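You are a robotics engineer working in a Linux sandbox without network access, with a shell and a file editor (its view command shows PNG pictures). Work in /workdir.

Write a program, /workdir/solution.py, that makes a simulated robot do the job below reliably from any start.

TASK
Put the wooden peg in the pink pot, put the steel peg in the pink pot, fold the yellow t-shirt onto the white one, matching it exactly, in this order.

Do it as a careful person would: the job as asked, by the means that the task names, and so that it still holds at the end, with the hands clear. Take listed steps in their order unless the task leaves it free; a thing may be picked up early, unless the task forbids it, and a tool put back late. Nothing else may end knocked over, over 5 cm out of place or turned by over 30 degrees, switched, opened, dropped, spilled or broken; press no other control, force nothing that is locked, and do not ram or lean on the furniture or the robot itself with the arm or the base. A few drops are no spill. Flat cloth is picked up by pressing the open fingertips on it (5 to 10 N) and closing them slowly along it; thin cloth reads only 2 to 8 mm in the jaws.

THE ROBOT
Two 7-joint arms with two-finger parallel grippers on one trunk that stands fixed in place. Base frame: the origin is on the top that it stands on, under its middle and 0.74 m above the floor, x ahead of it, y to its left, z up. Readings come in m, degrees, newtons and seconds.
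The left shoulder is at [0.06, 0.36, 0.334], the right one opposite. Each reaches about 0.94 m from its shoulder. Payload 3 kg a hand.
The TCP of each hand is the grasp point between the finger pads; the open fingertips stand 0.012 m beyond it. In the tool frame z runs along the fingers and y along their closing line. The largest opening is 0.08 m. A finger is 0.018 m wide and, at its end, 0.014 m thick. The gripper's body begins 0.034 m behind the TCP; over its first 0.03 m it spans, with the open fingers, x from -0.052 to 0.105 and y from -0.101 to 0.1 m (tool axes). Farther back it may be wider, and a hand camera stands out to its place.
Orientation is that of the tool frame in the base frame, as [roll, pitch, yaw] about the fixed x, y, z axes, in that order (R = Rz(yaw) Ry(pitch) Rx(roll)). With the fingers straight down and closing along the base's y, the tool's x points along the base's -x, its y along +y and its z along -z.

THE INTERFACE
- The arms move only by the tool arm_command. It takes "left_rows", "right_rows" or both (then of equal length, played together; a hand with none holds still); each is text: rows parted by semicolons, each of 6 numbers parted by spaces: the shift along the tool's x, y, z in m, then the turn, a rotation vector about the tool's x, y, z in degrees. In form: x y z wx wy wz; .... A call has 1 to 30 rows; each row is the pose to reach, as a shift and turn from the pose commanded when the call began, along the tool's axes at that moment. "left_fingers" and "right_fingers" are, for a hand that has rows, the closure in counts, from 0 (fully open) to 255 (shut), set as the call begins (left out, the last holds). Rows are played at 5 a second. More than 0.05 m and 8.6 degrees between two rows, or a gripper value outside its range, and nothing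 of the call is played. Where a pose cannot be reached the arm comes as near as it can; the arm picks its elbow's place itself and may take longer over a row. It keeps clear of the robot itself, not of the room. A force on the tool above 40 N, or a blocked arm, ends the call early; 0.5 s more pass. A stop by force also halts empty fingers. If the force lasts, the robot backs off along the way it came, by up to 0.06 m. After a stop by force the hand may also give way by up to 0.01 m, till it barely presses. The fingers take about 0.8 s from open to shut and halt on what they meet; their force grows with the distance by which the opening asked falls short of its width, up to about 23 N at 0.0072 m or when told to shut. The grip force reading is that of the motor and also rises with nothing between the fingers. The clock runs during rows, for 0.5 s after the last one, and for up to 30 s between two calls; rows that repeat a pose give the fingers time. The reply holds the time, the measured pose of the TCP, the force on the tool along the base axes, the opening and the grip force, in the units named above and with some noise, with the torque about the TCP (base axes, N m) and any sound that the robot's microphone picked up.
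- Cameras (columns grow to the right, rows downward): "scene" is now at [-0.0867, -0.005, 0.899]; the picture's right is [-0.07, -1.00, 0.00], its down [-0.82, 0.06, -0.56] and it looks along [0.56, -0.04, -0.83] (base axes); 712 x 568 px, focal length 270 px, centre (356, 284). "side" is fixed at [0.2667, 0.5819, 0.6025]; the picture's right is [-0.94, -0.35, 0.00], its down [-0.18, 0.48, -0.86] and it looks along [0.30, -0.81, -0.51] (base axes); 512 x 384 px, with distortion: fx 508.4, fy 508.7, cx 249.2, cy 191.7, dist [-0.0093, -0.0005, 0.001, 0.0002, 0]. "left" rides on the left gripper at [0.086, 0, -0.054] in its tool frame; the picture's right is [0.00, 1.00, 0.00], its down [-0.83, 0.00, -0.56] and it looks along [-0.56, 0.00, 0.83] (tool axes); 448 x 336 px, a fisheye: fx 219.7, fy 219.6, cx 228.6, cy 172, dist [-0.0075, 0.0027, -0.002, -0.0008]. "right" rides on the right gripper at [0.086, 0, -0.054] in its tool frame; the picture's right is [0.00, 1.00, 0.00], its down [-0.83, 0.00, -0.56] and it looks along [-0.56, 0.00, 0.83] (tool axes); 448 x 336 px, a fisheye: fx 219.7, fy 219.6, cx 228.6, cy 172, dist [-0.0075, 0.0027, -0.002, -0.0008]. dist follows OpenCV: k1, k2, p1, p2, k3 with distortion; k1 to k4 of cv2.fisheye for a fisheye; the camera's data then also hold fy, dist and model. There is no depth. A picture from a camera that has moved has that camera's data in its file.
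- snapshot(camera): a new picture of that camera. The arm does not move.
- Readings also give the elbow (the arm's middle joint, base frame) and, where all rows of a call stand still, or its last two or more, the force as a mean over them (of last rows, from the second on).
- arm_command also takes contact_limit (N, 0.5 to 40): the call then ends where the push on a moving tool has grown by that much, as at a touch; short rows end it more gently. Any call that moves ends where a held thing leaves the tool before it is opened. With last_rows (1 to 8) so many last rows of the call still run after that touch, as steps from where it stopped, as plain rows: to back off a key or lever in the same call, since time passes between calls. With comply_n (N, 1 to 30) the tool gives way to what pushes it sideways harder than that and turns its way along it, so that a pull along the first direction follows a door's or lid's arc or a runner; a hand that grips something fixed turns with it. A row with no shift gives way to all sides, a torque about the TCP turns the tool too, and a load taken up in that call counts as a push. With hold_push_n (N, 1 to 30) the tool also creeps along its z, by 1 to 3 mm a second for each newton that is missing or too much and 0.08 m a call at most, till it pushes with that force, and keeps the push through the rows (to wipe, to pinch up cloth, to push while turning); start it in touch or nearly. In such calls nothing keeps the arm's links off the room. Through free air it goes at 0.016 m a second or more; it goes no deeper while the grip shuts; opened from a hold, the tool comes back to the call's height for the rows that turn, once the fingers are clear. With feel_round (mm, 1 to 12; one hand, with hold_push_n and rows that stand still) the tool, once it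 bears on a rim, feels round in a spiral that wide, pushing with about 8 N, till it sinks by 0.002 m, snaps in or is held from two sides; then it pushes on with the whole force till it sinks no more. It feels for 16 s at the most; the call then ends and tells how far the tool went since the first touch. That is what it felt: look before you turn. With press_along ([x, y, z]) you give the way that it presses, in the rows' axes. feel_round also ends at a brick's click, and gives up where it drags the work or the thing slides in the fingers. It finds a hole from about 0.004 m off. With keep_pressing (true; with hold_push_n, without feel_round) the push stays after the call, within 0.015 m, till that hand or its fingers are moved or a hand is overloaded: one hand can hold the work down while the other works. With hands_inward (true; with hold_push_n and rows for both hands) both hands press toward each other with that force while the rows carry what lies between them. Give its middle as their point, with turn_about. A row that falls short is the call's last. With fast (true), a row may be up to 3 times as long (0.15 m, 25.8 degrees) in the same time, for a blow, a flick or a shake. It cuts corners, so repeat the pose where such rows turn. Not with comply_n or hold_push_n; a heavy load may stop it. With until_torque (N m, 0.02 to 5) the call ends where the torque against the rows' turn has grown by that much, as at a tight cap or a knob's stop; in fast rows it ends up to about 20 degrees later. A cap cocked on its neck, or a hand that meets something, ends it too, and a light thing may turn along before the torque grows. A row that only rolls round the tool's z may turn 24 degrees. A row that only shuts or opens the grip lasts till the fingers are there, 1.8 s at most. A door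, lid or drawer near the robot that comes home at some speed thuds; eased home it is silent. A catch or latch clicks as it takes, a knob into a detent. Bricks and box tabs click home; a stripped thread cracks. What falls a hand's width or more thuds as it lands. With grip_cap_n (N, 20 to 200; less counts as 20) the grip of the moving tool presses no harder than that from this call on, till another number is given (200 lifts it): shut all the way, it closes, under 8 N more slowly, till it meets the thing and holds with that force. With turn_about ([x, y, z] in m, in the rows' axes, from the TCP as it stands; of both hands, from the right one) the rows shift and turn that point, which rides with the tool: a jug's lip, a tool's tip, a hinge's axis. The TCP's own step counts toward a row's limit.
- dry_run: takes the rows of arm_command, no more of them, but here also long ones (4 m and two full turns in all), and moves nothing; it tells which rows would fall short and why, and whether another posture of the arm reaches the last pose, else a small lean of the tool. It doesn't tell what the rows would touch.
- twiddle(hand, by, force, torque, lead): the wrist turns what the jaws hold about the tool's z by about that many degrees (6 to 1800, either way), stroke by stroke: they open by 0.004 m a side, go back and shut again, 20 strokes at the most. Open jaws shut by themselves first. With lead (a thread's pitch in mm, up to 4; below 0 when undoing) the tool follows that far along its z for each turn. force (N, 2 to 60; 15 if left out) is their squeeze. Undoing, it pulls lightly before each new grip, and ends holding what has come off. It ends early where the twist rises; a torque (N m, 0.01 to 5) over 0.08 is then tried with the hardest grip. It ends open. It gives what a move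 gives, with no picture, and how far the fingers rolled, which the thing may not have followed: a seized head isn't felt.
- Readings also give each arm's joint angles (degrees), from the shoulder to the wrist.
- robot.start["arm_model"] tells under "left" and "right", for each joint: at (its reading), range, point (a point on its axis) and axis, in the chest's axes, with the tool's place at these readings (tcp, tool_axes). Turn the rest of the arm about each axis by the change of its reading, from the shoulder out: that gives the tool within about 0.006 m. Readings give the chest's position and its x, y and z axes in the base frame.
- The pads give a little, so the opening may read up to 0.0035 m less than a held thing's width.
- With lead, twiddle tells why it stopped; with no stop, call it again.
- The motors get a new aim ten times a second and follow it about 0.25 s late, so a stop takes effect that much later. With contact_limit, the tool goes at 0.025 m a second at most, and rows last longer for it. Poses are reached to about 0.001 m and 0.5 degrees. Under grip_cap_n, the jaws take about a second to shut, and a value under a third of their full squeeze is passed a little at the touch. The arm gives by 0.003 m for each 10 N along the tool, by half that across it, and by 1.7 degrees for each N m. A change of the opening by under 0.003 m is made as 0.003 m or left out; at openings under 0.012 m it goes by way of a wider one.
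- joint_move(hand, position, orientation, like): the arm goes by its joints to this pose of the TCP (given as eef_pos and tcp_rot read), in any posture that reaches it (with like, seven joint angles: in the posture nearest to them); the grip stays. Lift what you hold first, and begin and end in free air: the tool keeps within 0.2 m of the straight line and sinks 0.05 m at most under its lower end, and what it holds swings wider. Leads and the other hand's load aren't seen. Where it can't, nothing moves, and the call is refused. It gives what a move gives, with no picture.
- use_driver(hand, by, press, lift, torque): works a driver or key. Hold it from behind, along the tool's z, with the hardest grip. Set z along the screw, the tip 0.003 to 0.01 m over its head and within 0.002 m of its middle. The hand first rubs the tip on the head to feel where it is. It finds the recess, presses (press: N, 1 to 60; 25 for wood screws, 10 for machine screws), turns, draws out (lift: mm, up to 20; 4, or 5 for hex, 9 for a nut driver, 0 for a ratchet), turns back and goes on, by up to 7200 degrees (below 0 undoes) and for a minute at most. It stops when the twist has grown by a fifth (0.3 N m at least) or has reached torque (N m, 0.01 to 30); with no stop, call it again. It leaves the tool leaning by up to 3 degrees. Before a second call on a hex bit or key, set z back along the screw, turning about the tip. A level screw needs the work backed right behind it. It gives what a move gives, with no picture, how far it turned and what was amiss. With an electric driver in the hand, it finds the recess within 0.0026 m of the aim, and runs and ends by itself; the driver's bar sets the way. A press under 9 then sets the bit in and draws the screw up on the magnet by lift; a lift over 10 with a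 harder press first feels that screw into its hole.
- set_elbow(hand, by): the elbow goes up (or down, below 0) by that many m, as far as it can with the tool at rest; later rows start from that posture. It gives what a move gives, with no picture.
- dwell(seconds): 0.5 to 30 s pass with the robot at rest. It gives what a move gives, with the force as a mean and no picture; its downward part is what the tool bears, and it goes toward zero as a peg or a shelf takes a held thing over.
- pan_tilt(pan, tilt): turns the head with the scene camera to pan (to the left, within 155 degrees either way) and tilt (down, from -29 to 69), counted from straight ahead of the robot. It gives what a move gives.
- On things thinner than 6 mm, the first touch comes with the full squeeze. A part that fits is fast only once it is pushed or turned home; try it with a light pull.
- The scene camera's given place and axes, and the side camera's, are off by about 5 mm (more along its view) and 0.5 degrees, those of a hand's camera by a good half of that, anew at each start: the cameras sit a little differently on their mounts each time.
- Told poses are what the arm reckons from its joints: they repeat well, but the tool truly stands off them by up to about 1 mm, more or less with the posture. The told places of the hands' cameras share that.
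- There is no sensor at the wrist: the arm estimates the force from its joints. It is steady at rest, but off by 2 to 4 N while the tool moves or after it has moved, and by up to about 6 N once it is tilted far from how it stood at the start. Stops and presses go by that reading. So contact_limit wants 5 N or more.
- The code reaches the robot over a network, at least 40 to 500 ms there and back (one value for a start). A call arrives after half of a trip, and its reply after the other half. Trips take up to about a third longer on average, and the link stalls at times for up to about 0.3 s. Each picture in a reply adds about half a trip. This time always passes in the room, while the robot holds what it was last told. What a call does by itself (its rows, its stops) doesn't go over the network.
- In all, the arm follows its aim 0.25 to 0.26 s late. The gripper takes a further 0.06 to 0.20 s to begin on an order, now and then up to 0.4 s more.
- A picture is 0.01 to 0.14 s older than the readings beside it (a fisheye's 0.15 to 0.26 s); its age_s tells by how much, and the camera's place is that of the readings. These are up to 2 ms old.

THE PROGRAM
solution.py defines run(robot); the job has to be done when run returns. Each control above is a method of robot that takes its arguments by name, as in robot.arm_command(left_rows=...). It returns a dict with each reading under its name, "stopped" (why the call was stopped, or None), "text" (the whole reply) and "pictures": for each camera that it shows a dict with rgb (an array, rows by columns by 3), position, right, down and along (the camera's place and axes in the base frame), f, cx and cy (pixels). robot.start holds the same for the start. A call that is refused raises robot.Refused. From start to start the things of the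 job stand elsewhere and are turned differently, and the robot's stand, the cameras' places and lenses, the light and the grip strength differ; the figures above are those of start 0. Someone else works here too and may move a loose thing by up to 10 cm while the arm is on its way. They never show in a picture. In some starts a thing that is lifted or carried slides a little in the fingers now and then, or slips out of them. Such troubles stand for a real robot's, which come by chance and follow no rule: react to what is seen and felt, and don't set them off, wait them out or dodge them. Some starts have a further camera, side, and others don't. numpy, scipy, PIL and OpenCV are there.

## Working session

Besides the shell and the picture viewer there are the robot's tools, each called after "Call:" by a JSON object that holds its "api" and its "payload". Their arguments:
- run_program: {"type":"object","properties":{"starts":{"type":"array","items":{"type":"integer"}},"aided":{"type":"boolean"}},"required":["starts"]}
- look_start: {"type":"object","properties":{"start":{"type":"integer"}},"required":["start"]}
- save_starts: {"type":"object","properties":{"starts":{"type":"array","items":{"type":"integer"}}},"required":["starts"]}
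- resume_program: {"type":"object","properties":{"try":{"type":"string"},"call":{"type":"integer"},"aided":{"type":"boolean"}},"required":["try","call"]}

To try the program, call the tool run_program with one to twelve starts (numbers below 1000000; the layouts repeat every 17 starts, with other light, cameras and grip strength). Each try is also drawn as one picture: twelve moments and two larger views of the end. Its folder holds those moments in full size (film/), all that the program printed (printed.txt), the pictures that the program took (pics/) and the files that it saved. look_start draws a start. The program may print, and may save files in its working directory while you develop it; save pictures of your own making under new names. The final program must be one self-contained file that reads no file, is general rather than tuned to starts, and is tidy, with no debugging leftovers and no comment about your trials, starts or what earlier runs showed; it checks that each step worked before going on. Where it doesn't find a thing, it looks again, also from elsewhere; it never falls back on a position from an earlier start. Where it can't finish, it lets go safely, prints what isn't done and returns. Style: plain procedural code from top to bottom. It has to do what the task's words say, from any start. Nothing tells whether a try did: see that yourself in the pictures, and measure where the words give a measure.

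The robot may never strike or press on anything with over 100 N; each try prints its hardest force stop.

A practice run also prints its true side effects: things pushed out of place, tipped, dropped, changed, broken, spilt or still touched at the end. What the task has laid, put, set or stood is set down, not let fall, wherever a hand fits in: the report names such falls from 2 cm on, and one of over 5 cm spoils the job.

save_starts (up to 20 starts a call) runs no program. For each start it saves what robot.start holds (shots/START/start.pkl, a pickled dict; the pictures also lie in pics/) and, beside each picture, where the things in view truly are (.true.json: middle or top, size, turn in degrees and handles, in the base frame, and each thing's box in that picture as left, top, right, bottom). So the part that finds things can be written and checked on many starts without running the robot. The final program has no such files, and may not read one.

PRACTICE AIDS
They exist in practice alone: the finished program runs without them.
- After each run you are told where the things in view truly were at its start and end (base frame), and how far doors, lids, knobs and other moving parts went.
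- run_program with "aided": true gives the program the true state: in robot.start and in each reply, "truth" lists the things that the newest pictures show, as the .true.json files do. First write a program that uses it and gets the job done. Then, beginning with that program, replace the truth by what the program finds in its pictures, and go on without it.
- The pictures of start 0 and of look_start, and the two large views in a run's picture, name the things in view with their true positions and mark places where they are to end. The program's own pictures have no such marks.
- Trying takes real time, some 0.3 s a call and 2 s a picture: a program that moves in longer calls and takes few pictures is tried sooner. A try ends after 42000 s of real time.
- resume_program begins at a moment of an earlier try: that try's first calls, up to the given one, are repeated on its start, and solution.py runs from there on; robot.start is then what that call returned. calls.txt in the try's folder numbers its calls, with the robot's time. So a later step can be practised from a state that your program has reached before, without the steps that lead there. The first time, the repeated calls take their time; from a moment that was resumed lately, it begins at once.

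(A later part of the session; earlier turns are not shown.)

```bash
cd /workdir; cat dev/b_see.py
```

```text
# ---------------------------------------------------------------- seeing

def project(cam, points):
    """Pixels of points in the base frame."""
    x, y, z = ((np.asarray(points, float) - cam["position"]) @ np.asarray(cam[axis]) for axis in ("right", "down", "along"))
    if cam.get("model") == "fisheye":
        radius = np.hypot(x, y) + 1e-12
        angle = np.arctan2(radius, z)
        scale = np.where(angle < 1.3, angle * np.polyval([*cam["dist"][::-1], 1], angle ** 2) / radius, 1e3)
    else:
        scale = 1 / np.maximum(z, 1e-6)
    return np.stack([cam["cx"] + cam["f"] * x * scale, cam["cy"] + cam.get("fy", cam["f"]) * y * scale], -1)


def top_view(cam, z):
    """A hand's picture laid on the grid at height z, and where it shows that plane past the hand's own fingers."""
    u, v = cv2.split(project(cam, np.dstack([GRID, np.full(GRID.shape[:2], z)])).astype(np.float32))
    right, down = np.abs(u - cam["cx"]) / cam["f"], (v - cam["cy"]) / cam["f"]
    clear = (v > 1) & (np.hypot(right, down) < 0.98) & (down < np.where(right < 0.26, 0.5, 0.24))
    return cv2.remap(cam["rgb"].astype(np.float32), u, v, cv2.INTER_LINEAR), clear


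def cells(points):
    """Grid indices of points."""
    index = np.clip(np.round((points - GRID[0, 0]) / CELL).astype(int), 0, np.array(GRID.shape[:2]) - 1)
    return index[..., 0], index[..., 1]


def within(middle, radius):
    return distance(GRID, middle) < radius


def hull_mask(points):
    mask = np.zeros(GRID.shape[:2], np.uint8)
    cv2.fillConvexPoly(mask, cv2.convexHull(np.stack(cells(points)[::-1], -1).astype(np.int32)), 1)
    return mask > 0


def morph(image, operation, radius):
    size = 2 * int(round(radius / CELL)) + 1
    kernel = cv2.getStructuringElement(cv2.MORPH_ELLIPSE, (size, size))
    return cv2.morphologyEx(image.astype(np.float32), operation, kernel).astype(image.dtype)


def blobs(mask, least):
    """The connected parts of a mask that have at least that area, largest first."""
    _, labels, stats, _ = cv2.connectedComponentsWithStats(mask.astype(np.uint8))
    return [labels == i for i in 1 + np.argsort(-stats[1:, 4]) if stats[i, 4] * CELL ** 2 >= least]


def coloured(image, *names):
    """Where an image has one of the named colours."""
    ranges = {"yellow": (28, 68, 0.46), "teal": (150, 215, 0.2), "blue": (180, 240, 0.16), "pink": (305, 355, 0.22)}
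    hue, saturation, value = cv2.split(cv2.cvtColor(image.astype(np.float32) / 255, cv2.COLOR_RGB2HSV))
    masks = [(hue > low) & (hue < high) & (saturation > least) for low, high, least in map(ranges.get, names)]
    return np.any(masks, axis=0) & (value > 0.11)


def tints(view, blur):
    """Lightness, greenness and blueness as logarithms, so that the light and the colour cast only add a constant."""
    red, green, blue = cv2.split(np.log(cv2.GaussianBlur(view, (0, 0), blur) + 4))
    return (red + green + blue) / 3, green - 0.75 * red - 0.25 * blue, blue - red


def feet_mask():
    return within(SHOULDER["left"], 0.1) | within(SHOULDER["right"], 0.1) | within(MAST, 0.06)


def pile_mask(middle, angle):
    return hull_mask(placed(mirrored([PILE_SIZE / 2, -PILE_SIZE / 2]), middle, angle))


def find_shirt(cam, z=0.005):
    view, clear = top_view(cam, z)
    yellow = morph(coloured(view, "yellow") & S["near"], cv2.MORPH_OPEN, 0.002)
    for cloth in blobs(yellow, 0.008)[:1]:
        whole = ndimage.binary_fill_holes(morph(cloth, cv2.MORPH_CLOSE, 0.004))
        if (whole & clear).sum() > 0.9 * whole.sum():
            return {"mask": whole, "points": GRID[whole], "middle": GRID[whole].mean(0), "area": whole.sum() * CELL ** 2,
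                    "print": morph(whole & coloured(view, "teal"), cv2.MORPH_OPEN, 0.002).sum() * CELL ** 2}


def find_table(cams, shirt):
    """The surface that the robot stands on: it has the colour found around the shirt, and no picture shows the greener floor there."""
    ring = morph(shirt["mask"], cv2.MORPH_DILATE, 0.07) & ~morph(shirt["mask"], cv2.MORPH_DILATE, 0.03)
    top, floor = np.zeros((2, *GRID.shape[:2]), bool)
    for cam in cams:
        view, clear = top_view(cam, 0.0)
        if (ring & clear).sum() > 500:
            light, green, blue = (tint - np.median(tint[ring & clear]) for tint in tints(view, 2.5))
            top |= clear & (np.abs(green) < 0.028) & (np.abs(blue) < 0.16) & (light > -0.7)
            floor |= clear & (green > 0.035) & ~coloured(view, "blue", "yellow")
    top = top & ~floor | shirt["mask"]
    return hull_mask(np.vstack([GRID[blobs(morph(top, cv2.MORPH_OPEN, 0.024), 0)[0]], MAST, *SHOULDER.values()]))


def find_tubs(cam):
    """Large blue things that stand on the table."""
    view, clear = top_view(cam, 0.07)
    parts = blobs(morph(coloured(view, "blue") & clear, cv2.MORPH_OPEN, 0.02), 0.01)
    return [part for part in parts if S["table"][part].mean() > 0.2]


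def find_pot(cam):
    """The middle of the pot's rim, and how much of its bottom is covered."""
    view, _ = top_view(cam, POT_TOP)
    pink = morph(coloured(view, "pink") & S["near"], cv2.MORPH_OPEN, 0.004)
    for part in blobs(morph(pink, cv2.MORPH_CLOSE, 0.016), 0.003):
        middle, radius = cv2.minEnclosingCircle(GRID[part].astype(np.float32))
        if 0.9 < radius / POT_RADIUS < 1.4 and hull_mask(GRID[part]).sum() * CELL ** 2 > 0.75 * np.pi * POT_RADIUS ** 2:
            middle = middle + unit(heading(np.subtract(middle, cam["position"][:2]))) * max(0, radius - POT_RADIUS)
            return {"middle": middle, "covered": (within(middle, 0.04) & ~coloured(view, "pink")).sum() * CELL ** 2}


def detail(tint):
    """A tint less its background, which takes shadows away but not slim things."""
    coarse = np.clip((tint - np.median(tint)) * 70 + 128, 0, 255).astype(np.uint8)
    return (coarse - cv2.medianBlur(coarse, 25).astype(np.float32)) / 70


def find_peg(cam, kind):
    """A slim patch of sharp edges on the bare table: wooden if it is browner than the table, else steel."""
    view, clear = top_view(cam, PEG_SIZE[2] * 0.75)
    light, _, blue = tints(view, 0.8)
    if not (S["table"] & clear).any():
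        return None
    dark = morph(light < np.percentile(light[S["table"] & clear], 70) - 1.15, cv2.MORPH_OPEN, 0.01)
    large = blobs(morph(coloured(view, "pink", "blue", "yellow"), cv2.MORPH_CLOSE, 0.004), 0.0025)
    pile = morph(pile_mask(S["pile"]["middle"], S["pile"]["angle"]), cv2.MORPH_DILATE, 0.04)
    bare = morph(S["table"] & clear & ~np.any([feet_mask(), pile, dark, *large], axis=0), cv2.MORPH_ERODE, 0.008)
    window = ndimage.find_objects((S["table"] & clear).astype(int))[0]
    light, blue, bare = detail(light[window]), detail(blue[window]), bare[window]
    edges = np.minimum(np.hypot(*np.gradient(light)) + np.hypot(*np.gradient(blue)), 0.1)
    mean = lambda image, shape: cv2.filter2D(image, -1, (shape / shape.sum()).astype(np.float32))
    best = {"score": 0.018}
    for angle in np.arange(0, 180, 6.0):
        along, across = cv2.split(local(CELL * (np.moveaxis(np.indices((65, 65)), 0, -1) - 32), 0, angle))
        outside = np.maximum(np.abs(along) - PEG_SIZE[0] / 2, np.abs(across) - PEG_SIZE[1] / 2) - 0.002
        body, ring = np.clip(0.5 - outside / CELL, 0, 1), (outside > 0.002) * (outside < 0.016) * (1 + 3 * (np.abs(across) < 0.01))
        halves = [mean(edges * bare, body * (along * end > 0)) for end in (1, -1)]
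        scores = 0.3 * np.maximum(*halves) + 0.7 * np.minimum(*halves) - 1.5 * mean(edges, ring)
        scores *= (mean(blue, body) < -0.06) == (kind == "wooden")
        if scores.max() > best["score"]:
            best = {"middle": GRID[window][np.unravel_index(scores.argmax(), scores.shape)], "angle": angle, "score": scores.max()}
    return best if "middle" in best else None


def fit_pile(light, middle, angles):
    """Shifts and turns the outline of a folded shirt to where it is clearly lighter inside than outside."""
    edge = np.array(mirrored(np.linspace(PILE_OUTLINE[:-1], PILE_OUTLINE[1:], 6, endpoint=False).reshape(-1, 2)))
    middles, fits = GRID[within(middle, 0.05)], []
    for angle in angles:
        inner, outer = (light[cells(middles[:, None] + placed(edge * scale, 0, angle))] for scale in (0.96, 1.04))
        scores = np.clip(inner - outer, -0.15, 0.15).mean(1)
        fits.append({"middle": middles[scores.argmax()], "angle": wrap(angle), "score": scores.max()})
    return max(fits, key=lambda fit: fit["score"])


def find_pile(cam):
    """The white shirt, a little bluer than the table: its middle and the heading away from its collar, the rougher end."""
    view, clear = top_view(cam, PILE_TOP - 0.008)
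    light, _, blue = tints(view, 1.5)
    plain = S["table"] & clear & ~feet_mask() & ~morph(coloured(view, "pink", "blue", "yellow"), cv2.MORPH_DILATE, 0.002)
    if plain.sum() < 10000:
        return None
    blue = np.clip(blue - np.percentile(blue[plain], 35), -0.03, 0.12) * plain
    contrast = 1.5 * cv2.blur(blue, (80, 80)) - cv2.blur(blue, (170, 170)) / (cv2.blur(plain.astype(np.float32), (170, 170)) + 0.05)
    pile = fit_pile(light, GRID[np.unravel_index(np.argmax(np.where(plain, contrast, -1)), plain.shape)], np.arange(0, 180, 3.0))
    along, across = cv2.split(local(GRID, pile["middle"], pile["angle"]))
    rough = np.hypot(*np.gradient(light))
    back, front = (rough[(np.abs(along - s) < 0.03) & (np.abs(across) < 0.05)].mean() for s in (-0.065, 0.065))
    pile = fit_pile(light, pile["middle"], pile["angle"] + 180 * (front > back) + np.arange(-6, 6.1, 0.5))
    inside = pile_mask(pile["middle"], pile["angle"])
    bluer = blue[inside].mean() - np.median(blue[within(pile["middle"], 0.22) & ~inside & plain])
    say("   fit", pile, back / front, plain[inside].mean(), bluer)
    return pile if pile["score"] > 0.07 and plain[inside].mean() > 0.8 and bluer > 0.025 else None


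def find_hem(shirt):
    """The end of the outline that is square and as wide as the body: its corners and the heading into the shirt."""
    ends = []
    for angle in np.arange(0, 360, 2.0):
        points = local(shirt["points"][::3], 0, angle)
        start = np.percentile(points[:, 0], 0.5)
        end = points[points[:, 0] < start + 0.14]
        low, high = np.percentile(end[:, 1], [0.5, 99.5])
        fill = 3 * len(end) * CELL ** 2 / (0.142 * (high - low + 0.004))
        ends.append((fill - 2 * max(0, abs(high - low - SHIRT_WIDTH) - 0.015), angle, start))
    score, angle, _ = max(ends)
    for _ in range(2):
        points = local(shirt["points"], 0, angle)
        corners = placed([points[np.argsort(points[:, 0] - 0.8 * side * points[:, 1])[:6]].mean(0) + [-0.003, side * 0.003]
                          for side in (1, -1)], 0, angle)
        angle += np.clip(wrap(heading(corners[0] - corners[1]) - 90 - angle), -12, 12)
    return {"score": score, "angle": wrap(angle), "corners": corners}


def body_frame(shirt, hem):
    """The middle of the hem, the heading from there to the collar, and the shirt's length."""
    origin, angle = hem["corners"].mean(0), hem["angle"]
    for weight in (0, 4):
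        points = local(shirt["points"], origin, angle)
        centre = points[np.abs(points[:, 1]) < max(0.085, np.abs(points[:, 1]).min() + 0.01)]
        length = np.percentile(centre[:, 0], 99.9)
        neck = (length, np.percentile(centre[centre[:, 0] > length - 0.022, 1], [2, 98]).mean())
        spine = [(s, span(points, 1, s).mean()) for s in np.arange(0.04, 0.23, 0.02)] + [neck] * weight
        slope, offset = np.polyfit(*np.transpose(spine), 1)
        origin, angle = placed([0, offset], origin, angle), angle + np.degrees(np.arctan(slope))
    return origin, angle, length


def hem_hollow(points):
    """How far the hem falls back behind the line through its corners; the points are in the shirt's frame."""
    reach = lambda t, half: np.sum((np.abs(points[:, 1] - t) < half) & (points[:, 0] < 0.03)) * CELL ** 2 / (2 * half)
    places = np.linspace(*span(points, 1, 0.02) + [0.014, -0.014], 8)
    line = np.linspace(reach(places[0], 0.008), reach(places[-1], 0.008), 8)
    return max(level - reach(t, 0.02) for level, t in zip(line[1:-1], places[1:-1]))


def flaws(shirt, origin, angle, length):
    """The areas by which the body, shoulders and sleeves differ clearly from those of a flat shirt, and how far the hem is rolled under."""
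    half = np.array(SHIRT_OUTLINE) * [np.clip(length / SHIRT_LENGTH, 0.95, 1.03), 1]
    flat = np.zeros(GRID.shape[:2], np.uint8)
    cv2.fillPoly(flat, [np.stack(cells(placed(np.vstack([half, half[::-1] * [1, -1]]), origin, angle))[::-1], -1).astype(np.int32)], 1)
    wrong = morph(flat > 0, cv2.MORPH_ERODE, 0.008) & ~shirt["mask"] | shirt["mask"] & ~morph(flat > 0, cv2.MORPH_DILATE, 0.008)
    along, across = np.abs(local(GRID[wrong], origin, angle)).T
    areas = np.sum([along < 0.22, (along > 0.3) & (across < 0.15), (along > 0.22) & (across > 0.15)], axis=1) * CELL ** 2
    return np.append(areas, hem_hollow(local(shirt["points"], origin, angle)) - 0.003)


def search(find, hand, place, height, yaw=-90):
    """Looks for a thing from over a place and, failing that, from higher up and from around it."""
    for shift, up, turn in (((0, 0), 0, 0), ((0, 0), 0.2, 90), ((-0.05, 0.15), 0.25, 90), ((-0.05, -0.15), 0.25, 90), ((-0.15, 0), 0.3, 0)):
        thing = find(look(hand, np.add(place, shift), min(height + up, 0.6), wrap(yaw + turn, 181)))
        if thing is not None:
            return thing
        say("   not found from", shift, up, turn)


def from_above(find, hand, place):
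    """A small thing as seen from straight over it, wherever it is now."""
    for _ in range(4):
        thing = search(find, hand, place, 0.26, wrap(S["aim"][hand][3], 180))
        if thing is None or distance(thing["middle"], S["last look"]["position"]) < 0.035:
            break
        place = thing["middle"]
    return thing


def need(thing, trouble):
    """Passes a thing or a success on, or else ends the job with that trouble."""
    if not thing:
        raise RuntimeError(trouble)
    return thing


def survey():
    """Finds the shirt, the table, what stands on it and the pile."""
    S["near"] = within(np.array([0.3, 0]), 0.65)
    for x, y in ((0.43, 0.26), (0.33, 0.2), (0.5, 0.33)):
        travel({h: camera_pose(h, np.array([x, SIDE[h] * y]), 0.55, 0) for h in HANDS}, 0.08)
        cams = [snap(h) for h in HANDS]
        seen = lambda find: next((thing for thing in map(find, cams) if thing), None)
        S["shirt"] = seen(find_shirt)
        if S["shirt"]:
            S["table"] = find_table(cams, S["shirt"])
            S["pile"] = seen(find_pile)
            if S["pile"]:
                S["near"] = morph(S["table"], cv2.MORPH_DILATE, 0.03)
                S["tubs"] = seen(find_tubs) or []
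                return sorted(cams, key=lambda cam: -distance(cam["position"], S["pile"]["middle"]))
    raise RuntimeError("the yellow shirt or the pile was not found")
```

```bash
cd /workdir; cat dev/c_plan.py dev/d_pegs.py dev/z_debug.py
```

```text
# ---------------------------------------------------------------- choosing places

def room_around(masks):
    """For each cell, the distance to the nearest of the masks; below zero inside them."""
    taken = np.any(masks, axis=0)
    return (ndimage.distance_transform_edt(~taken) - ndimage.distance_transform_edt(taken)) * CELL


def map_room(*more):
    """Where hands can go low, and where cloth can lie."""
    tall = [feet_mask(), within(S["pot"]["middle"], POT_RADIUS), *S["tubs"]]
    S["hand room"] = room_around(tall)
    S["cloth room"] = room_around([~S["table"], *tall, *more])


def reach_cost(hand, places, z=0.0):
    radius = distance(places, SHOULDER[hand])
    nearest, farthest = (0.345, 0.76) if z < 0.1 else (0.27, 0.785 - 0.25 * (z - 0.15) ** 2)
    return 0.02 * (radius - 0.55) ** 2 + 2 * np.maximum(0, nearest - radius) ** 2 + 6 * np.maximum(0, radius - farthest) ** 2


def bump_cost(places, closing, camera):
    """How far a low hand's body and camera would come too near to standing things."""
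    parts = [unit(closing) * k for k in (-0.075, -0.035, 0.035, 0.075)] + [camera * 0.08]
    return sum(4 * np.maximum(0, 0.05 - S["hand room"][cells(places + part)]) ** 2 for part in parts)


def grip_cost(places, closing, z):
    """Of two hands at their places: reach, standing things, and the arms' crossing."""
    apart = np.reshape(places["left"] - places["right"], (-1, 2))[0]
    outward = unit(closing + 90) * np.sign(unit(closing + 90) @ apart)
    cost = 0.3 * max(0, 0.3 * np.linalg.norm(apart) - apart[1]) ** 2
    for hand in HANDS:
        cost = cost + reach_cost(hand, places[hand], z) + (z < 0.1) * bump_cost(places[hand], closing, SIDE[hand] * outward)
    return cost


def place_cost(origins, angle, outline, grips):
    """Of cloth and of the grips on it. Its outline is a list of (place along it, half width there);
    a grip is (left hand's point, right hand's, closing heading, height, whether the hands may swap)."""
    at = lambda point: origins + placed(point, 0, angle)
    cloth = [(s, t) for s, half in outline for t in np.linspace(-half, half, 6)]
    cost = sum(10 * np.maximum(0, 0.015 - S["cloth room"][cells(at(point))]) ** 2 for point in cloth)
    for a, b, closing, z, either in grips:
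        ways = [(a, b), (b, a)] if either else [(a, b)]
        cost = cost + np.min([grip_cost({"left": at(left), "right": at(right)}, angle + closing, z) for left, right in ways], axis=0)
    return cost


def best_place(angles, outline, grips, extra=lambda origins, angle: 0):
    """The origin and heading on the table that cost least."""
    origins = GRID[::5, ::5][S["table"][::5, ::5]]
    costs = np.array([place_cost(origins, angle, outline, grips) + extra(origins, angle) for angle in angles])
    i, j = np.unravel_index(costs.argmin(), costs.shape)
    say("   place", origins[j].round(3), angles[i], "cost %.4f" % costs.min())
    return origins[j], float(angles[i])


def side_by_side(s, half, z):
    return (s, half), (s, -half), 0, z, False


def spreading_place(heap):
    """Where the hands end when they lay the shirt down by its sleeves, and the way they go."""
    outline = [(0.05, 0.21), (0.02, 0.23), (-0.08, 0.17), (-0.17, 0.16), (-0.26, 0.16), (-0.34, 0.14)]
    half = SLEEVE_SPAN / 2 - 0.022
    grips = [side_by_side(0, half, 0), side_by_side(-0.34, half, 0.4), side_by_side(-0.26, HEM_GRIP, 0)]
    extra = lambda origins, angle: 0.1 * distance(origins - unit(angle) * 0.12, heap) ** 2 + 6e-6 * angle ** 2
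    return best_place(np.arange(-60, 61, 5), outline, grips, extra)


def turning_place():
    """Where the hem can be laid so that each hand reaches both of its corners."""
    outline = [(0, 0.16), (0.1, 0.16), (0.2, 0.16), (0.28, 0.2), (0.34, 0.18)]
    grips = [side_by_side(0, HEM_GRIP, 0), side_by_side(0, -HEM_GRIP, 0)]
    return best_place(np.arange(70, 111, 5), outline, grips)


def folding_place():
    """Where the flat shirt can lie with all grips of its folds in reach."""
    outline = [(0, 0.156), (0.08, 0.156), (0.16, 0.156), (0.26, 0.21), (0.35, 0.225), (0.39, 0.14), (SHIRT_LENGTH, 0.05)]
    grips = [side_by_side(0, HEM_GRIP, 0), side_by_side(0.42, HEM_GRIP, 0.48)]
    grips += [side_by_side(s, PACKET_GRIP, 0) for s in (0, 0.39)]
    grips += [((0.016, side * 0.156), (0.36, side * 0.21), 90, 0, True) for side in (1, -1)]
    return best_place(np.arange(-60, 71, 3), outline, grips)


def stacking_place(pile, side):
    """Where the pile, pushed from one side, is in the reach of both hands."""
    outline = [(s, 0.08) for s in (-0.11, 0, 0.125)]
    grips = [side_by_side(0.1, PACKET_GRIP, 0.12), side_by_side(-0.13, PACKET_GRIP, 0.3)]
    lengths = np.arange(0.05, 0.42, 0.01)
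    options = []
    for turn in np.arange(-18, 19, 2):
        angle = pile["angle"] + turn
        lane = pile["middle"] + unit(angle - 90 * side) * lengths[:, None]
        on_the_way = np.cumsum(place_cost(lane, angle, outline, []))
        cost = place_cost(lane, angle, outline, grips) + 0.1 * on_the_way + 0.02 * lengths + 2e-5 * turn ** 2
        options.append((cost.min(), tuple(lane[cost.argmin()]), angle))
    say("   stack", min(options))
    return {"middle": np.array(min(options)[1]), "angle": min(options)[2]}


def resting_place(fold, angle):
    """Where the folded shirt can wait, as straight behind its fold as may be."""
    outline = [(s, 0.105) for s in (0, 0.08, 0.16, 0.23)]
    extra = lambda origins, a: local(origins, fold, angle) ** 2 @ [0.02, 0.2] + 3e-6 * (a - angle) ** 2
    return best_place(angle + np.arange(-30, 31, 5), outline, [side_by_side(0, PACKET_GRIP, 0)], extra)


def assign(a, b, closing):
    """Which hand takes which of two points."""
    return min({"left": a, "right": b}, {"left": b, "right": a}, key=lambda places: grip_cost(places, closing, 0))


def best_hand(*places):
    return min(HANDS, key=lambda hand: sum(reach_cost(hand, place) for place in places))


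# ---------------------------------------------------------------- the pegs

def has_peg(hand):
    return 0.008 < jaws(hand) < 0.026


def free_yaw(hand, place, yaws):
    """Of some yaws, the one that keeps the hand clear of standing things and turns it least."""
    cost = lambda yaw: bump_cost(place, yaw + 90, -unit(yaw)) + 1e-3 * twist_cost(hand, yaw, place) + 2e-6 * abs(yaw - S["aim"][hand][3])
    return min((wound(hand, yaw, place) for yaw in yaws), key=cost)


def grasp_peg(hand, kind, peg):
    """Takes the peg across its middle and lifts it; near the other arm's foot the wrist leans away. Gives the grip's pose, or None."""
    map_room()
    middle, foot = peg["middle"], SHOULDER[other(hand)]
    yaw = free_yaw(hand, middle, [peg["angle"], peg["angle"] + 180])
    tilt = lean(yaw, heading(foot - middle), np.clip(390 * (0.2 - distance(foot, middle)), 0, 25))
    height = 0.0175 if tilt.any() else 0.02 if bump_cost(middle, yaw + 90, -unit(yaw)) else 0.0145
    at = lambda z: {hand: np.array([*middle, z, yaw, *tilt])}
    if tilt.any():
        travel({hand: at(0.13)[hand] + [*unit(heading(middle - foot)) * 0.12, 0, 0, 0, 0]})
    travel(at(0.09), 0.08)
    seen = find_peg(snap(hand), kind)
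    say("   hover", kind, peg, seen, truth(kind))
    if seen and seen["score"] > 0.028 and distance(seen["middle"], middle) > 0.022:
        return None
    if move([at(0.042)], 0.05, 0.12) and move([at(height)], contact_limit=8):
        play(rows_in_place([hand], 5), 0)
    tell("peg shut")
    move([at(height + 0.066 + 0.0007 * abs(tilt[0]))], None if has_peg(hand) else 0.05, 0.12)
    if tilt.any():
        move([shifted([hand], unit(heading(middle - foot)) * 0.1, 0)], speed=0.12)
    return at(height)[hand] if has_peg(hand) else None


def set_in_pot(hand, grip, below):
    """Carries the held peg over the pot and sets it down inside, across the one below. True if it got there."""
    reach_down = grip[2] + PEG_SIZE[0] / 2 * np.sin(np.radians(abs(grip[4])))
    first = grip[3] if below is None else below + 90
    S["hand room"] = room_around([feet_mask(), *S["tubs"]])
    for _ in range(4):
        middle = S["pot"]["middle"]
        yaw = free_yaw(hand, middle, first + np.arange(0, 360, 15 if bump_cost(middle, first + 90, -unit(first)) else 180))
        at = lambda z: {hand: [*middle, z, yaw, 0, 0]}
        move([at(reach_down + 0.066)], speed=0.15)
        seen = find_pot(snap(hand))
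        say("   over", S["pot"], seen, truth("pink"), truth("wooden"), truth("steel"))
        if seen is None and has_peg(hand):
            move([at(0.2)])
            seen = find_pot(snap(hand))
        if seen is None or not has_peg(hand):
            return False
        if distance(seen["middle"], middle) < 0.011:
            break
        S["pot"] = seen
    rest = max(reach_down, grip[2] + (0 if below is None else PEG_SIZE[2] - 0.002)) + 0.005
    move([at(reach_down + 0.058)], speed=0.1)
    move([at(rest)], contact_limit=6)
    tell("peg down")
    inside = has_peg(hand) and measured(hand)[2] < reach_down + 0.034
    if inside:
        play(rows_in_place([hand], 4), 0.032)
    move([at(reach_down + 0.08)], speed=0.12)
    return inside


def lay_back(hand, grip):
    """Sets a peg that did not go in down where it was taken, to take it anew."""
    move([{hand: grip + [0, 0, 0.075, 0, 0, 0]}, {hand: grip + [0, 0, 0.02, 0, 0, 0]}], speed=0.12)
    move([{hand: grip}], contact_limit=6)
    let_go([hand])


def put_peg(hand, kind, cams, below):
    """Puts a peg in the pot and sees it lie there. Gives the heading along which it lies."""
    find = lambda cam: find_peg(cam, kind)
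    covered = S["pot"]["covered"]
    place = max(filter(None, map(find, cams + [S["last look"]])), key=lambda peg: peg["score"], default=S["pot"])["middle"]
    for _ in range(6):
        peg = need(from_above(find, hand, place), "the %s peg was not found" % kind)
        place, grip = peg["middle"], grasp_peg(hand, kind, peg)
        inside = grip is not None and set_in_pot(hand, grip, below)
        yaw = S["aim"][hand][3]
        if has_peg(hand):
            lay_back(hand, grip)
        aimed_at = S["pot"]["middle"]
        S["pot"] = need(from_above(find_pot, hand, aimed_at), "the pot was not found")
        say("   in pot?", kind, inside, S["pot"], covered, truth(kind))
        if S["pot"]["covered"] > 0.0003 + (0 if inside and distance(S["pot"]["middle"], aimed_at) < 0.015 else covered):
            return yaw
    raise RuntimeError("the %s peg could not be put in the pot" % kind)


def choose_peg_hand(cams):
    """The hand that reaches the pot best, which it then looks into."""
    place = next(filter(None, map(find_pot, cams)), S["shirt"])["middle"]
    hand = best_hand(place, *(peg["middle"] for peg in (find_peg(cams[0], "wooden"),) if peg))
    S["pot"] = need(from_above(find_pot, hand, place), "the pot was not found")
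    return hand


import os, time, pickle
T0 = time.time()
try:
    KEY = int(os.getcwd().split("start")[-1])
except ValueError:
    KEY = -1


def P(name, default):
    return VARIANTS.get(KEY, {}).get(name, VARIANTS.get("all", {}).get(name, default))


def brief(x):
    if isinstance(x, dict):
        return "{" + " ".join("%s:%s" % (k, brief(v)) for k, v in x.items() if k not in ("points", "mask")) + "}"
        return "[" + " ".join(brief(v) for v in x) + "]"
    if isinstance(x, (float, np.floating)):
        return "%.0f" % x if abs(x) > 3 else "%.4f" % x if abs(x) < 0.005 and x else "%.3f" % x
    return str(x)


def say(*a):
    with open("log.txt", "a") as f:
        print(*map(brief, a), file=f)


def tell(tag=""):
    r = S["reply"]
    say("[%s] t=%.1f real=%.0f" % (tag, r["time_s"], time.time() - T0),
        *["| %s %s F%s w%.4f" % (h[0], " ".join("%.3f" % v if i < 3 else "%.0f" % v for i, v in enumerate(measured(h))), r[h + "_wrist_force"], r[h + "_gripper_width"]) for h in HANDS])


def remarks(reply):
    return [x[:170] for x in reply["text"].split("\n") if not x.startswith(("left_", "right_", "time_s", "chest", "head", "truth"))][:1]


def keep(camera, reply):
    S["snap"] = reply
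    S["n"] = S.get("n", 0) + 1
    pickle.dump(dict(cam=reply["pictures"][camera], truth=reply.get("truth"), tag=camera, aim=dict(S["aim"]), t=S["reply"]["time_s"]), open("shot%03d_%s.pkl" % (S["n"], camera), "wb"))
    with open("log.txt", "a") as f:
        f.write("#%d" % S["n"])
    return reply


def truth(name):
    for t in S.get("snap", {}).get("truth", None) or []:
        if t["name"].startswith(name):
            return {k: v for k, v in t.items() if k not in ("box", "size", "foot_top_z", "name", "corners")}


def trace(reply):
    with open("joints.txt", "a") as f:
        print("%.1f" % reply["time_s"], *["| %s %s q %s" % (h[0], " ".join("%.3f" % v if i < 3 else "%.0f" % v for i, v in enumerate(measured(h))), " ".join("%.0f" % v for v in reply[h + "_joint angles"])) for h in HANDS], file=f)
```

```bash
cd /workdir; cut -c1-260 runs/028_start270/log.txt | head -120; ls runs/028_start270 runs/028_start270/pics
```

```text
#1#2   fit {middle:[0.628 0.354] angle:-43 score:0.112} 0.274 0.962 0.058
#3survey left {middle:[0.628 0.354] angle:-43 score:0.112} {middle:[0.080 -0.093] covered:0.000} 1 {centre:[0.083 -0.096 0.025] yaw:38 tilt:0}
#4#5   hover wooden {middle:[0.216 -0.170] angle:36 score:0.073} {middle:[0.224 -0.172] angle:36 score:0.058} {centre:[0.219 -0.171 0.008] yaw:38 tilt:0}
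[peg shut] t=28.0 real=97 | l 0.216 -0.170 0.020 -144 0 -0 F[-0.5, 0.7, 0.1] w0.0000 | r 0.440 -0.537 0.300 0 -0 -0 F[0.2, -0.7, -0.9] w0.0800
#6   in pot? wooden False {middle:[0.080 -0.093] covered:0.000} 0.000 {centre:[0.134 -0.223 0.008] yaw:38 tilt:0}
#7#8#9   hover wooden {middle:[0.130 -0.222] angle:36 score:0.064} {middle:[0.140 -0.222] angle:36 score:0.052} {centre:[0.134 -0.223 0.008] yaw:38 tilt:0}
   resync left [0.0010 -0.0010 0.014 0.200 -0.113 -0.442] stopped in row 1 (left hand): the force on the tool changed by as much as was asked; the commanded pose now lies on the row's line, as far along as the tool got [left joints allow a turn about the tool'
[peg shut] t=53.2 real=172 | l 0.131 -0.223 0.032 -144 16 8 F[-0.1, 0.2, 1.8] w0.0500 | r 0.440 -0.537 0.300 0 -0 -0 F[0.6, -1.1, -0.5] w0.0800
#10   in pot? wooden False {middle:[0.079 -0.093] covered:0.000} 0.000 {centre:[0.134 -0.223 0.008] yaw:38 tilt:0}
#11#12   hover wooden {middle:[0.130 -0.222] angle:36 score:0.064} {middle:[0.140 -0.222] angle:42 score:0.050} {centre:[0.134 -0.223 0.008] yaw:38 tilt:0}
   resync left [0.000 -0.000 0.015 0.100 -0.013 0.158] stopped in row 1 (left hand): the force on the tool changed by as much as was asked; the commanded pose now lies on the row's line, as far along as the tool got [left joints allow a turn about the tool's z
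[peg shut] t=76.4 real=237 | l 0.131 -0.222 0.032 -144 16 8 F[0.1, -0.6, 0.3] w0.0500 | r 0.440 -0.537 0.300 0 -0 -0 F[0.3, 0.3, -0.7] w0.0800
#13   in pot? wooden False {middle:[0.079 -0.093] covered:0.000} 0.000 {centre:[0.134 -0.223 0.008] yaw:38 tilt:0}
#14#15   hover wooden {middle:[0.130 -0.222] angle:36 score:0.064} {middle:[0.140 -0.222] angle:42 score:0.050} {centre:[0.134 -0.223 0.008] yaw:38 tilt:0}
   resync left [-0.0010 0.0010 0.014 -0.100 0.087 0.158] stopped in row 1 (left hand): the force on the tool passed its limit at 40 N (the readings are from after the stop); the commanded pose is now the measured one [left joints allow a turn about the tool's 
[peg shut] t=99.5 real=317 | l 0.129 -0.221 0.032 -144 16 8 F[-0.7, 0.7, 0.0] w0.0500 | r 0.440 -0.537 0.300 0 -0 -0 F[0.8, -0.3, -0.3] w0.0800
#16   in pot? wooden False {middle:[0.079 -0.093] covered:0.000} 0.000 {centre:[0.134 -0.223 0.008] yaw:38 tilt:0}
#17#18   hover wooden {middle:[0.130 -0.222] angle:36 score:0.067} {middle:[0.140 -0.222] angle:36 score:0.051} {centre:[0.134 -0.223 0.008] yaw:38 tilt:0}
   resync left [0.0010 -0.0020 0.014 0.300 -0.013 -0.442] stopped in row 1 (left hand): the force on the tool changed by as much as was asked; the commanded pose now lies on the row's line, as far along as the tool got [left joints allow a turn about the tool'
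[peg shut] t=122.5 real=402 | l 0.131 -0.224 0.032 -144 16 8 F[-0.1, 1.6, 2.5] w0.0500 | r 0.440 -0.537 0.300 0 -0 -0 F[1.4, 0.4, 0.0] w0.0800
   unwind left [108 0.900 -33 143 31 44 57] [68 1.300 6 142 30 44 57]
#19   in pot? wooden False {middle:[0.079 -0.093] covered:0.000} 0.000 {centre:[0.134 -0.223 0.008] yaw:38 tilt:0}
#20#21   hover wooden {middle:[0.128 -0.222] angle:36 score:0.064} {middle:[0.138 -0.222] angle:36 score:0.051} {centre:[0.134 -0.223 0.008] yaw:38 tilt:0}
   resync left [0.0010 -0.000 0.015 0.200 0.172 -0.286] stopped in row 1 (left hand): the force on the tool changed by as much as was asked; the commanded pose now lies on the row's line, as far along as the tool got [left joints allow a turn about the tool's 
[peg shut] t=148.4 real=497 | l 0.129 -0.222 0.032 -144 16 8 F[-1.3, 1.0, -0.7] w0.0500 | r 0.440 -0.537 0.300 0 -0 -0 F[1.5, 0.2, -0.5] w0.0800
#22   in pot? wooden False {middle:[0.080 -0.094] covered:0.000} 0.000 {centre:[0.134 -0.223 0.008] yaw:38 tilt:0}
TROUBLE the wooden peg could not be put in the pot Traceback (most recent call last):
  File "solution.py", line 1184, in run
    below = put_peg(hand, kind, cams, below)
  File "solution.py", line 779, in put_peg
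    raise RuntimeError("the %s peg could not be put in the pot" % kind)
RuntimeError: the wooden peg could not be put in the pot

   unwind left [49 -27 -42 144 -21 58 27] [5 -20 0.100 145 0.200 55 11]
[end] t=163.9 real=557 | l 0.479 0.324 0.299 6 -0 -0 F[-1.0, -0.1, 0.3] w0.0800 | r 0.477 -0.323 0.299 0 -0 -0 F[1.3, -1.8, -1.0] w0.0800
runs/028_start270:
calls.txt
film
film.png
joints.txt
log.txt
pics
printed.txt
shot001_left.pkl
shot002_right.pkl
shot003_left.pkl
shot004_left.pkl
shot005_left.pkl
shot006_left.pkl
shot007_left.pkl
shot008_left.pkl
shot009_left.pkl
shot010_left.pkl
shot011_left.pkl
shot012_left.pkl
shot013_left.pkl
shot014_left.pkl
shot015_left.pkl
shot016_left.pkl
shot017_left.pkl
shot018_left.pkl
shot019_left.pkl
shot020_left.pkl
shot021_left.pkl
shot022_left.pkl
solution.py

runs/028_start270/pics:
000_left.json
000_left.png
000_right.json
000_right.png
000_scene.json
000_scene.png
000_side.json
000_side.png
002_left.json
002_left.png
003_right.json
003_right.png
006_left.json
006_left.png
009_left.json
009_left.png
012_left.json
012_left.png
020_left.json
020_left.png
022_left.json
022_left.png
025_left.json
025_left.png
029_left.json
029_left.png
037_left.json
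037_left.png
039_left.json
039_left.png
043_left.json
043_left.png
051_left.json
051_left.png
053_left.json
053_left.png
057_left.json
057_left.png
065_left.json
065_left.png
067_left.json
067_left.png
071_left.json
071_left.png
080_left.json
080_left.png
082_left.json
082_left.png
086_left.json
086_left.png
093_left.json
093_left.png
```

View /workdir/runs/028_start270/film.png

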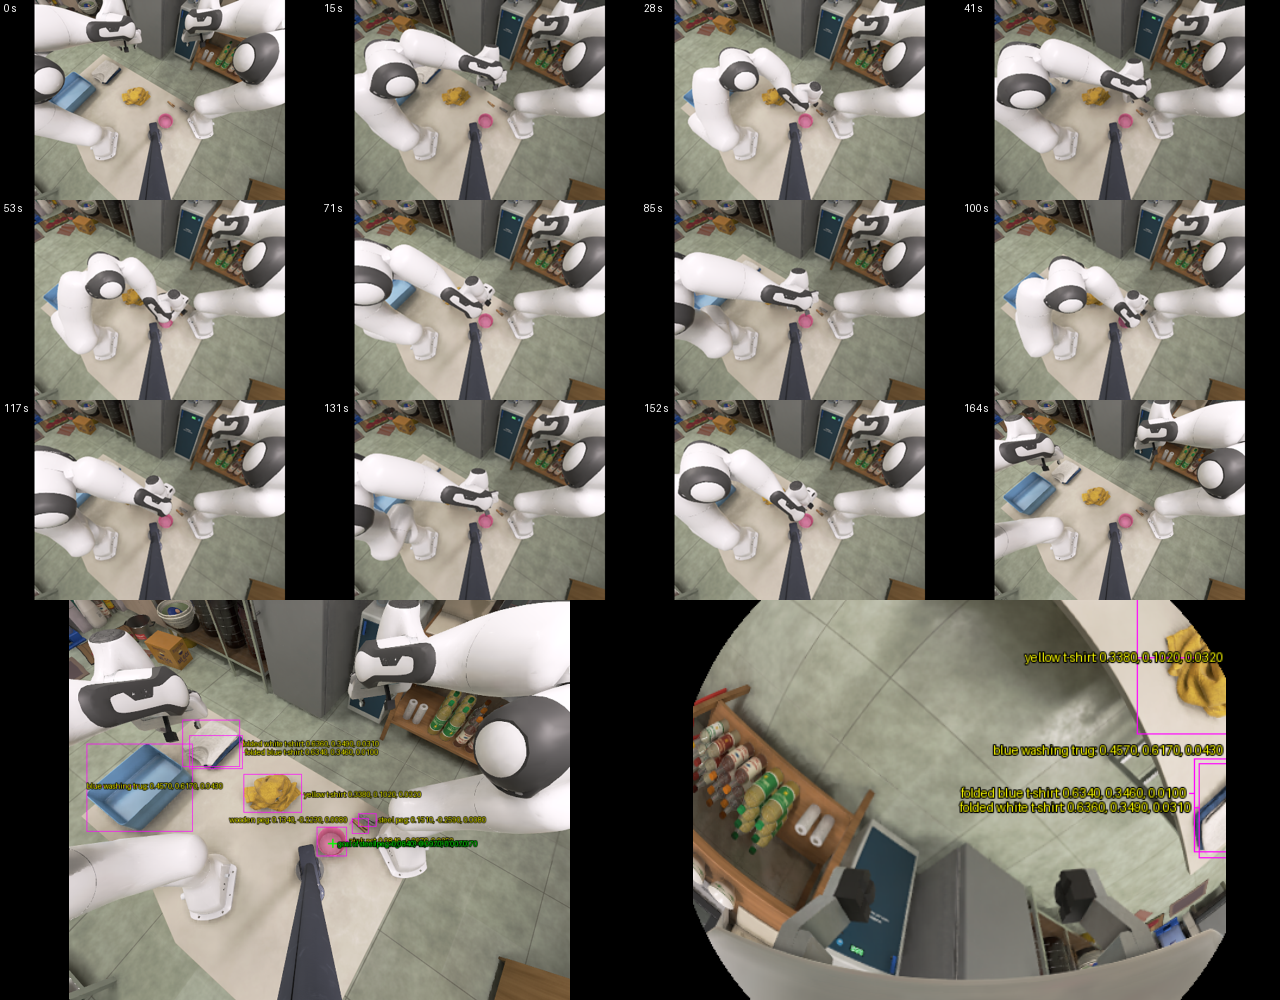

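```bash
cd /workdir; python3 -c "
from PIL import Image
ims=[Image.open('runs/028_start270/pics/%s.png'%n) for n in ('025_left','029_left','039_left','043_left')]
w,h=ims[0].size
m=Image.new('RGB',(w*2*2,h*2*2))
for i,im in enumerate(ims): m.paste(im.resize((w*2,h*2)),((i%2)*w*2,(i//2)*h*2))
m.save('v/m.png')
"; grep -o '"name": "[^"]*"[^}]*' shots/15/pics/*scene*.true.json 2>/dev/null | head; ls shots/15 shots/15/pics | head -30
```

```text
"name": "wooden peg", "centre": [0.219, -0.171, 0.008], "size": [0.072, 0.019, 0.016], "yaw": 38.0, "tilt": 0, "foot_top_z": [0.0, 0.016], "box": [382, 277, 401, 295]
"name": "pink pot", "centre": [0.083, -0.096, 0.025], "size": [0.11, 0.11, 0.051], "yaw": 38.0, "tilt": 0, "foot_top_z": [0.0, 0.051], "box": [356, 308, 393, 345]
"name": "steel peg", "centre": [0.151, -0.259, 0.008], "size": [0.072, 0.019, 0.016], "yaw": 45.0, "tilt": 0, "foot_top_z": [0.0, 0.016], "box": [411, 294, 433, 311]
"name": "yellow t-shirt", "centre": [0.338, 0.102, 0.032], "corners": [[0.387, 0.219, 0.008], [0.299, 0.203, 0.002], [0.317, -0.018, 0.004], [0.373, -0.006, 0.004]], "top_z": 0.111, "own_corners": [[0.397, 0.049, 0.001], [0.34, 0.094, 0.001], [0.372, 0.206, 0.001], [0.322, 0.009, 0.001]], "lies_open": 0.2, "neck": [0.294, 0.177, 0.005], "box": [268, 238, 341, 286]
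"name": "folded white t-shirt", "centre": [0.636, 0.349, 0.031], "size": [0.189, 0.229, 0.021], "yaw": 46.0, "tilt": 0, "foot_top_z": [0.021, 0.042], "box": [194, 165, 266, 224]
"name": "folded blue t-shirt", "centre": [0.634, 0.346, 0.01], "size": [0.189, 0.229, 0.021], "yaw": 44.0, "tilt": 0, "foot_top_z": [-0.002, 0.022], "box": [202, 187, 270, 227]
shots/15:
pics
start.pkl

shots/15/pics:
000_left.json
000_left.png
000_left.true.json
000_right.json
000_right.png
000_right.true.json
000_scene.json
000_scene.png
000_scene.true.json
000_side.json
000_side.png
000_side.true.json
```

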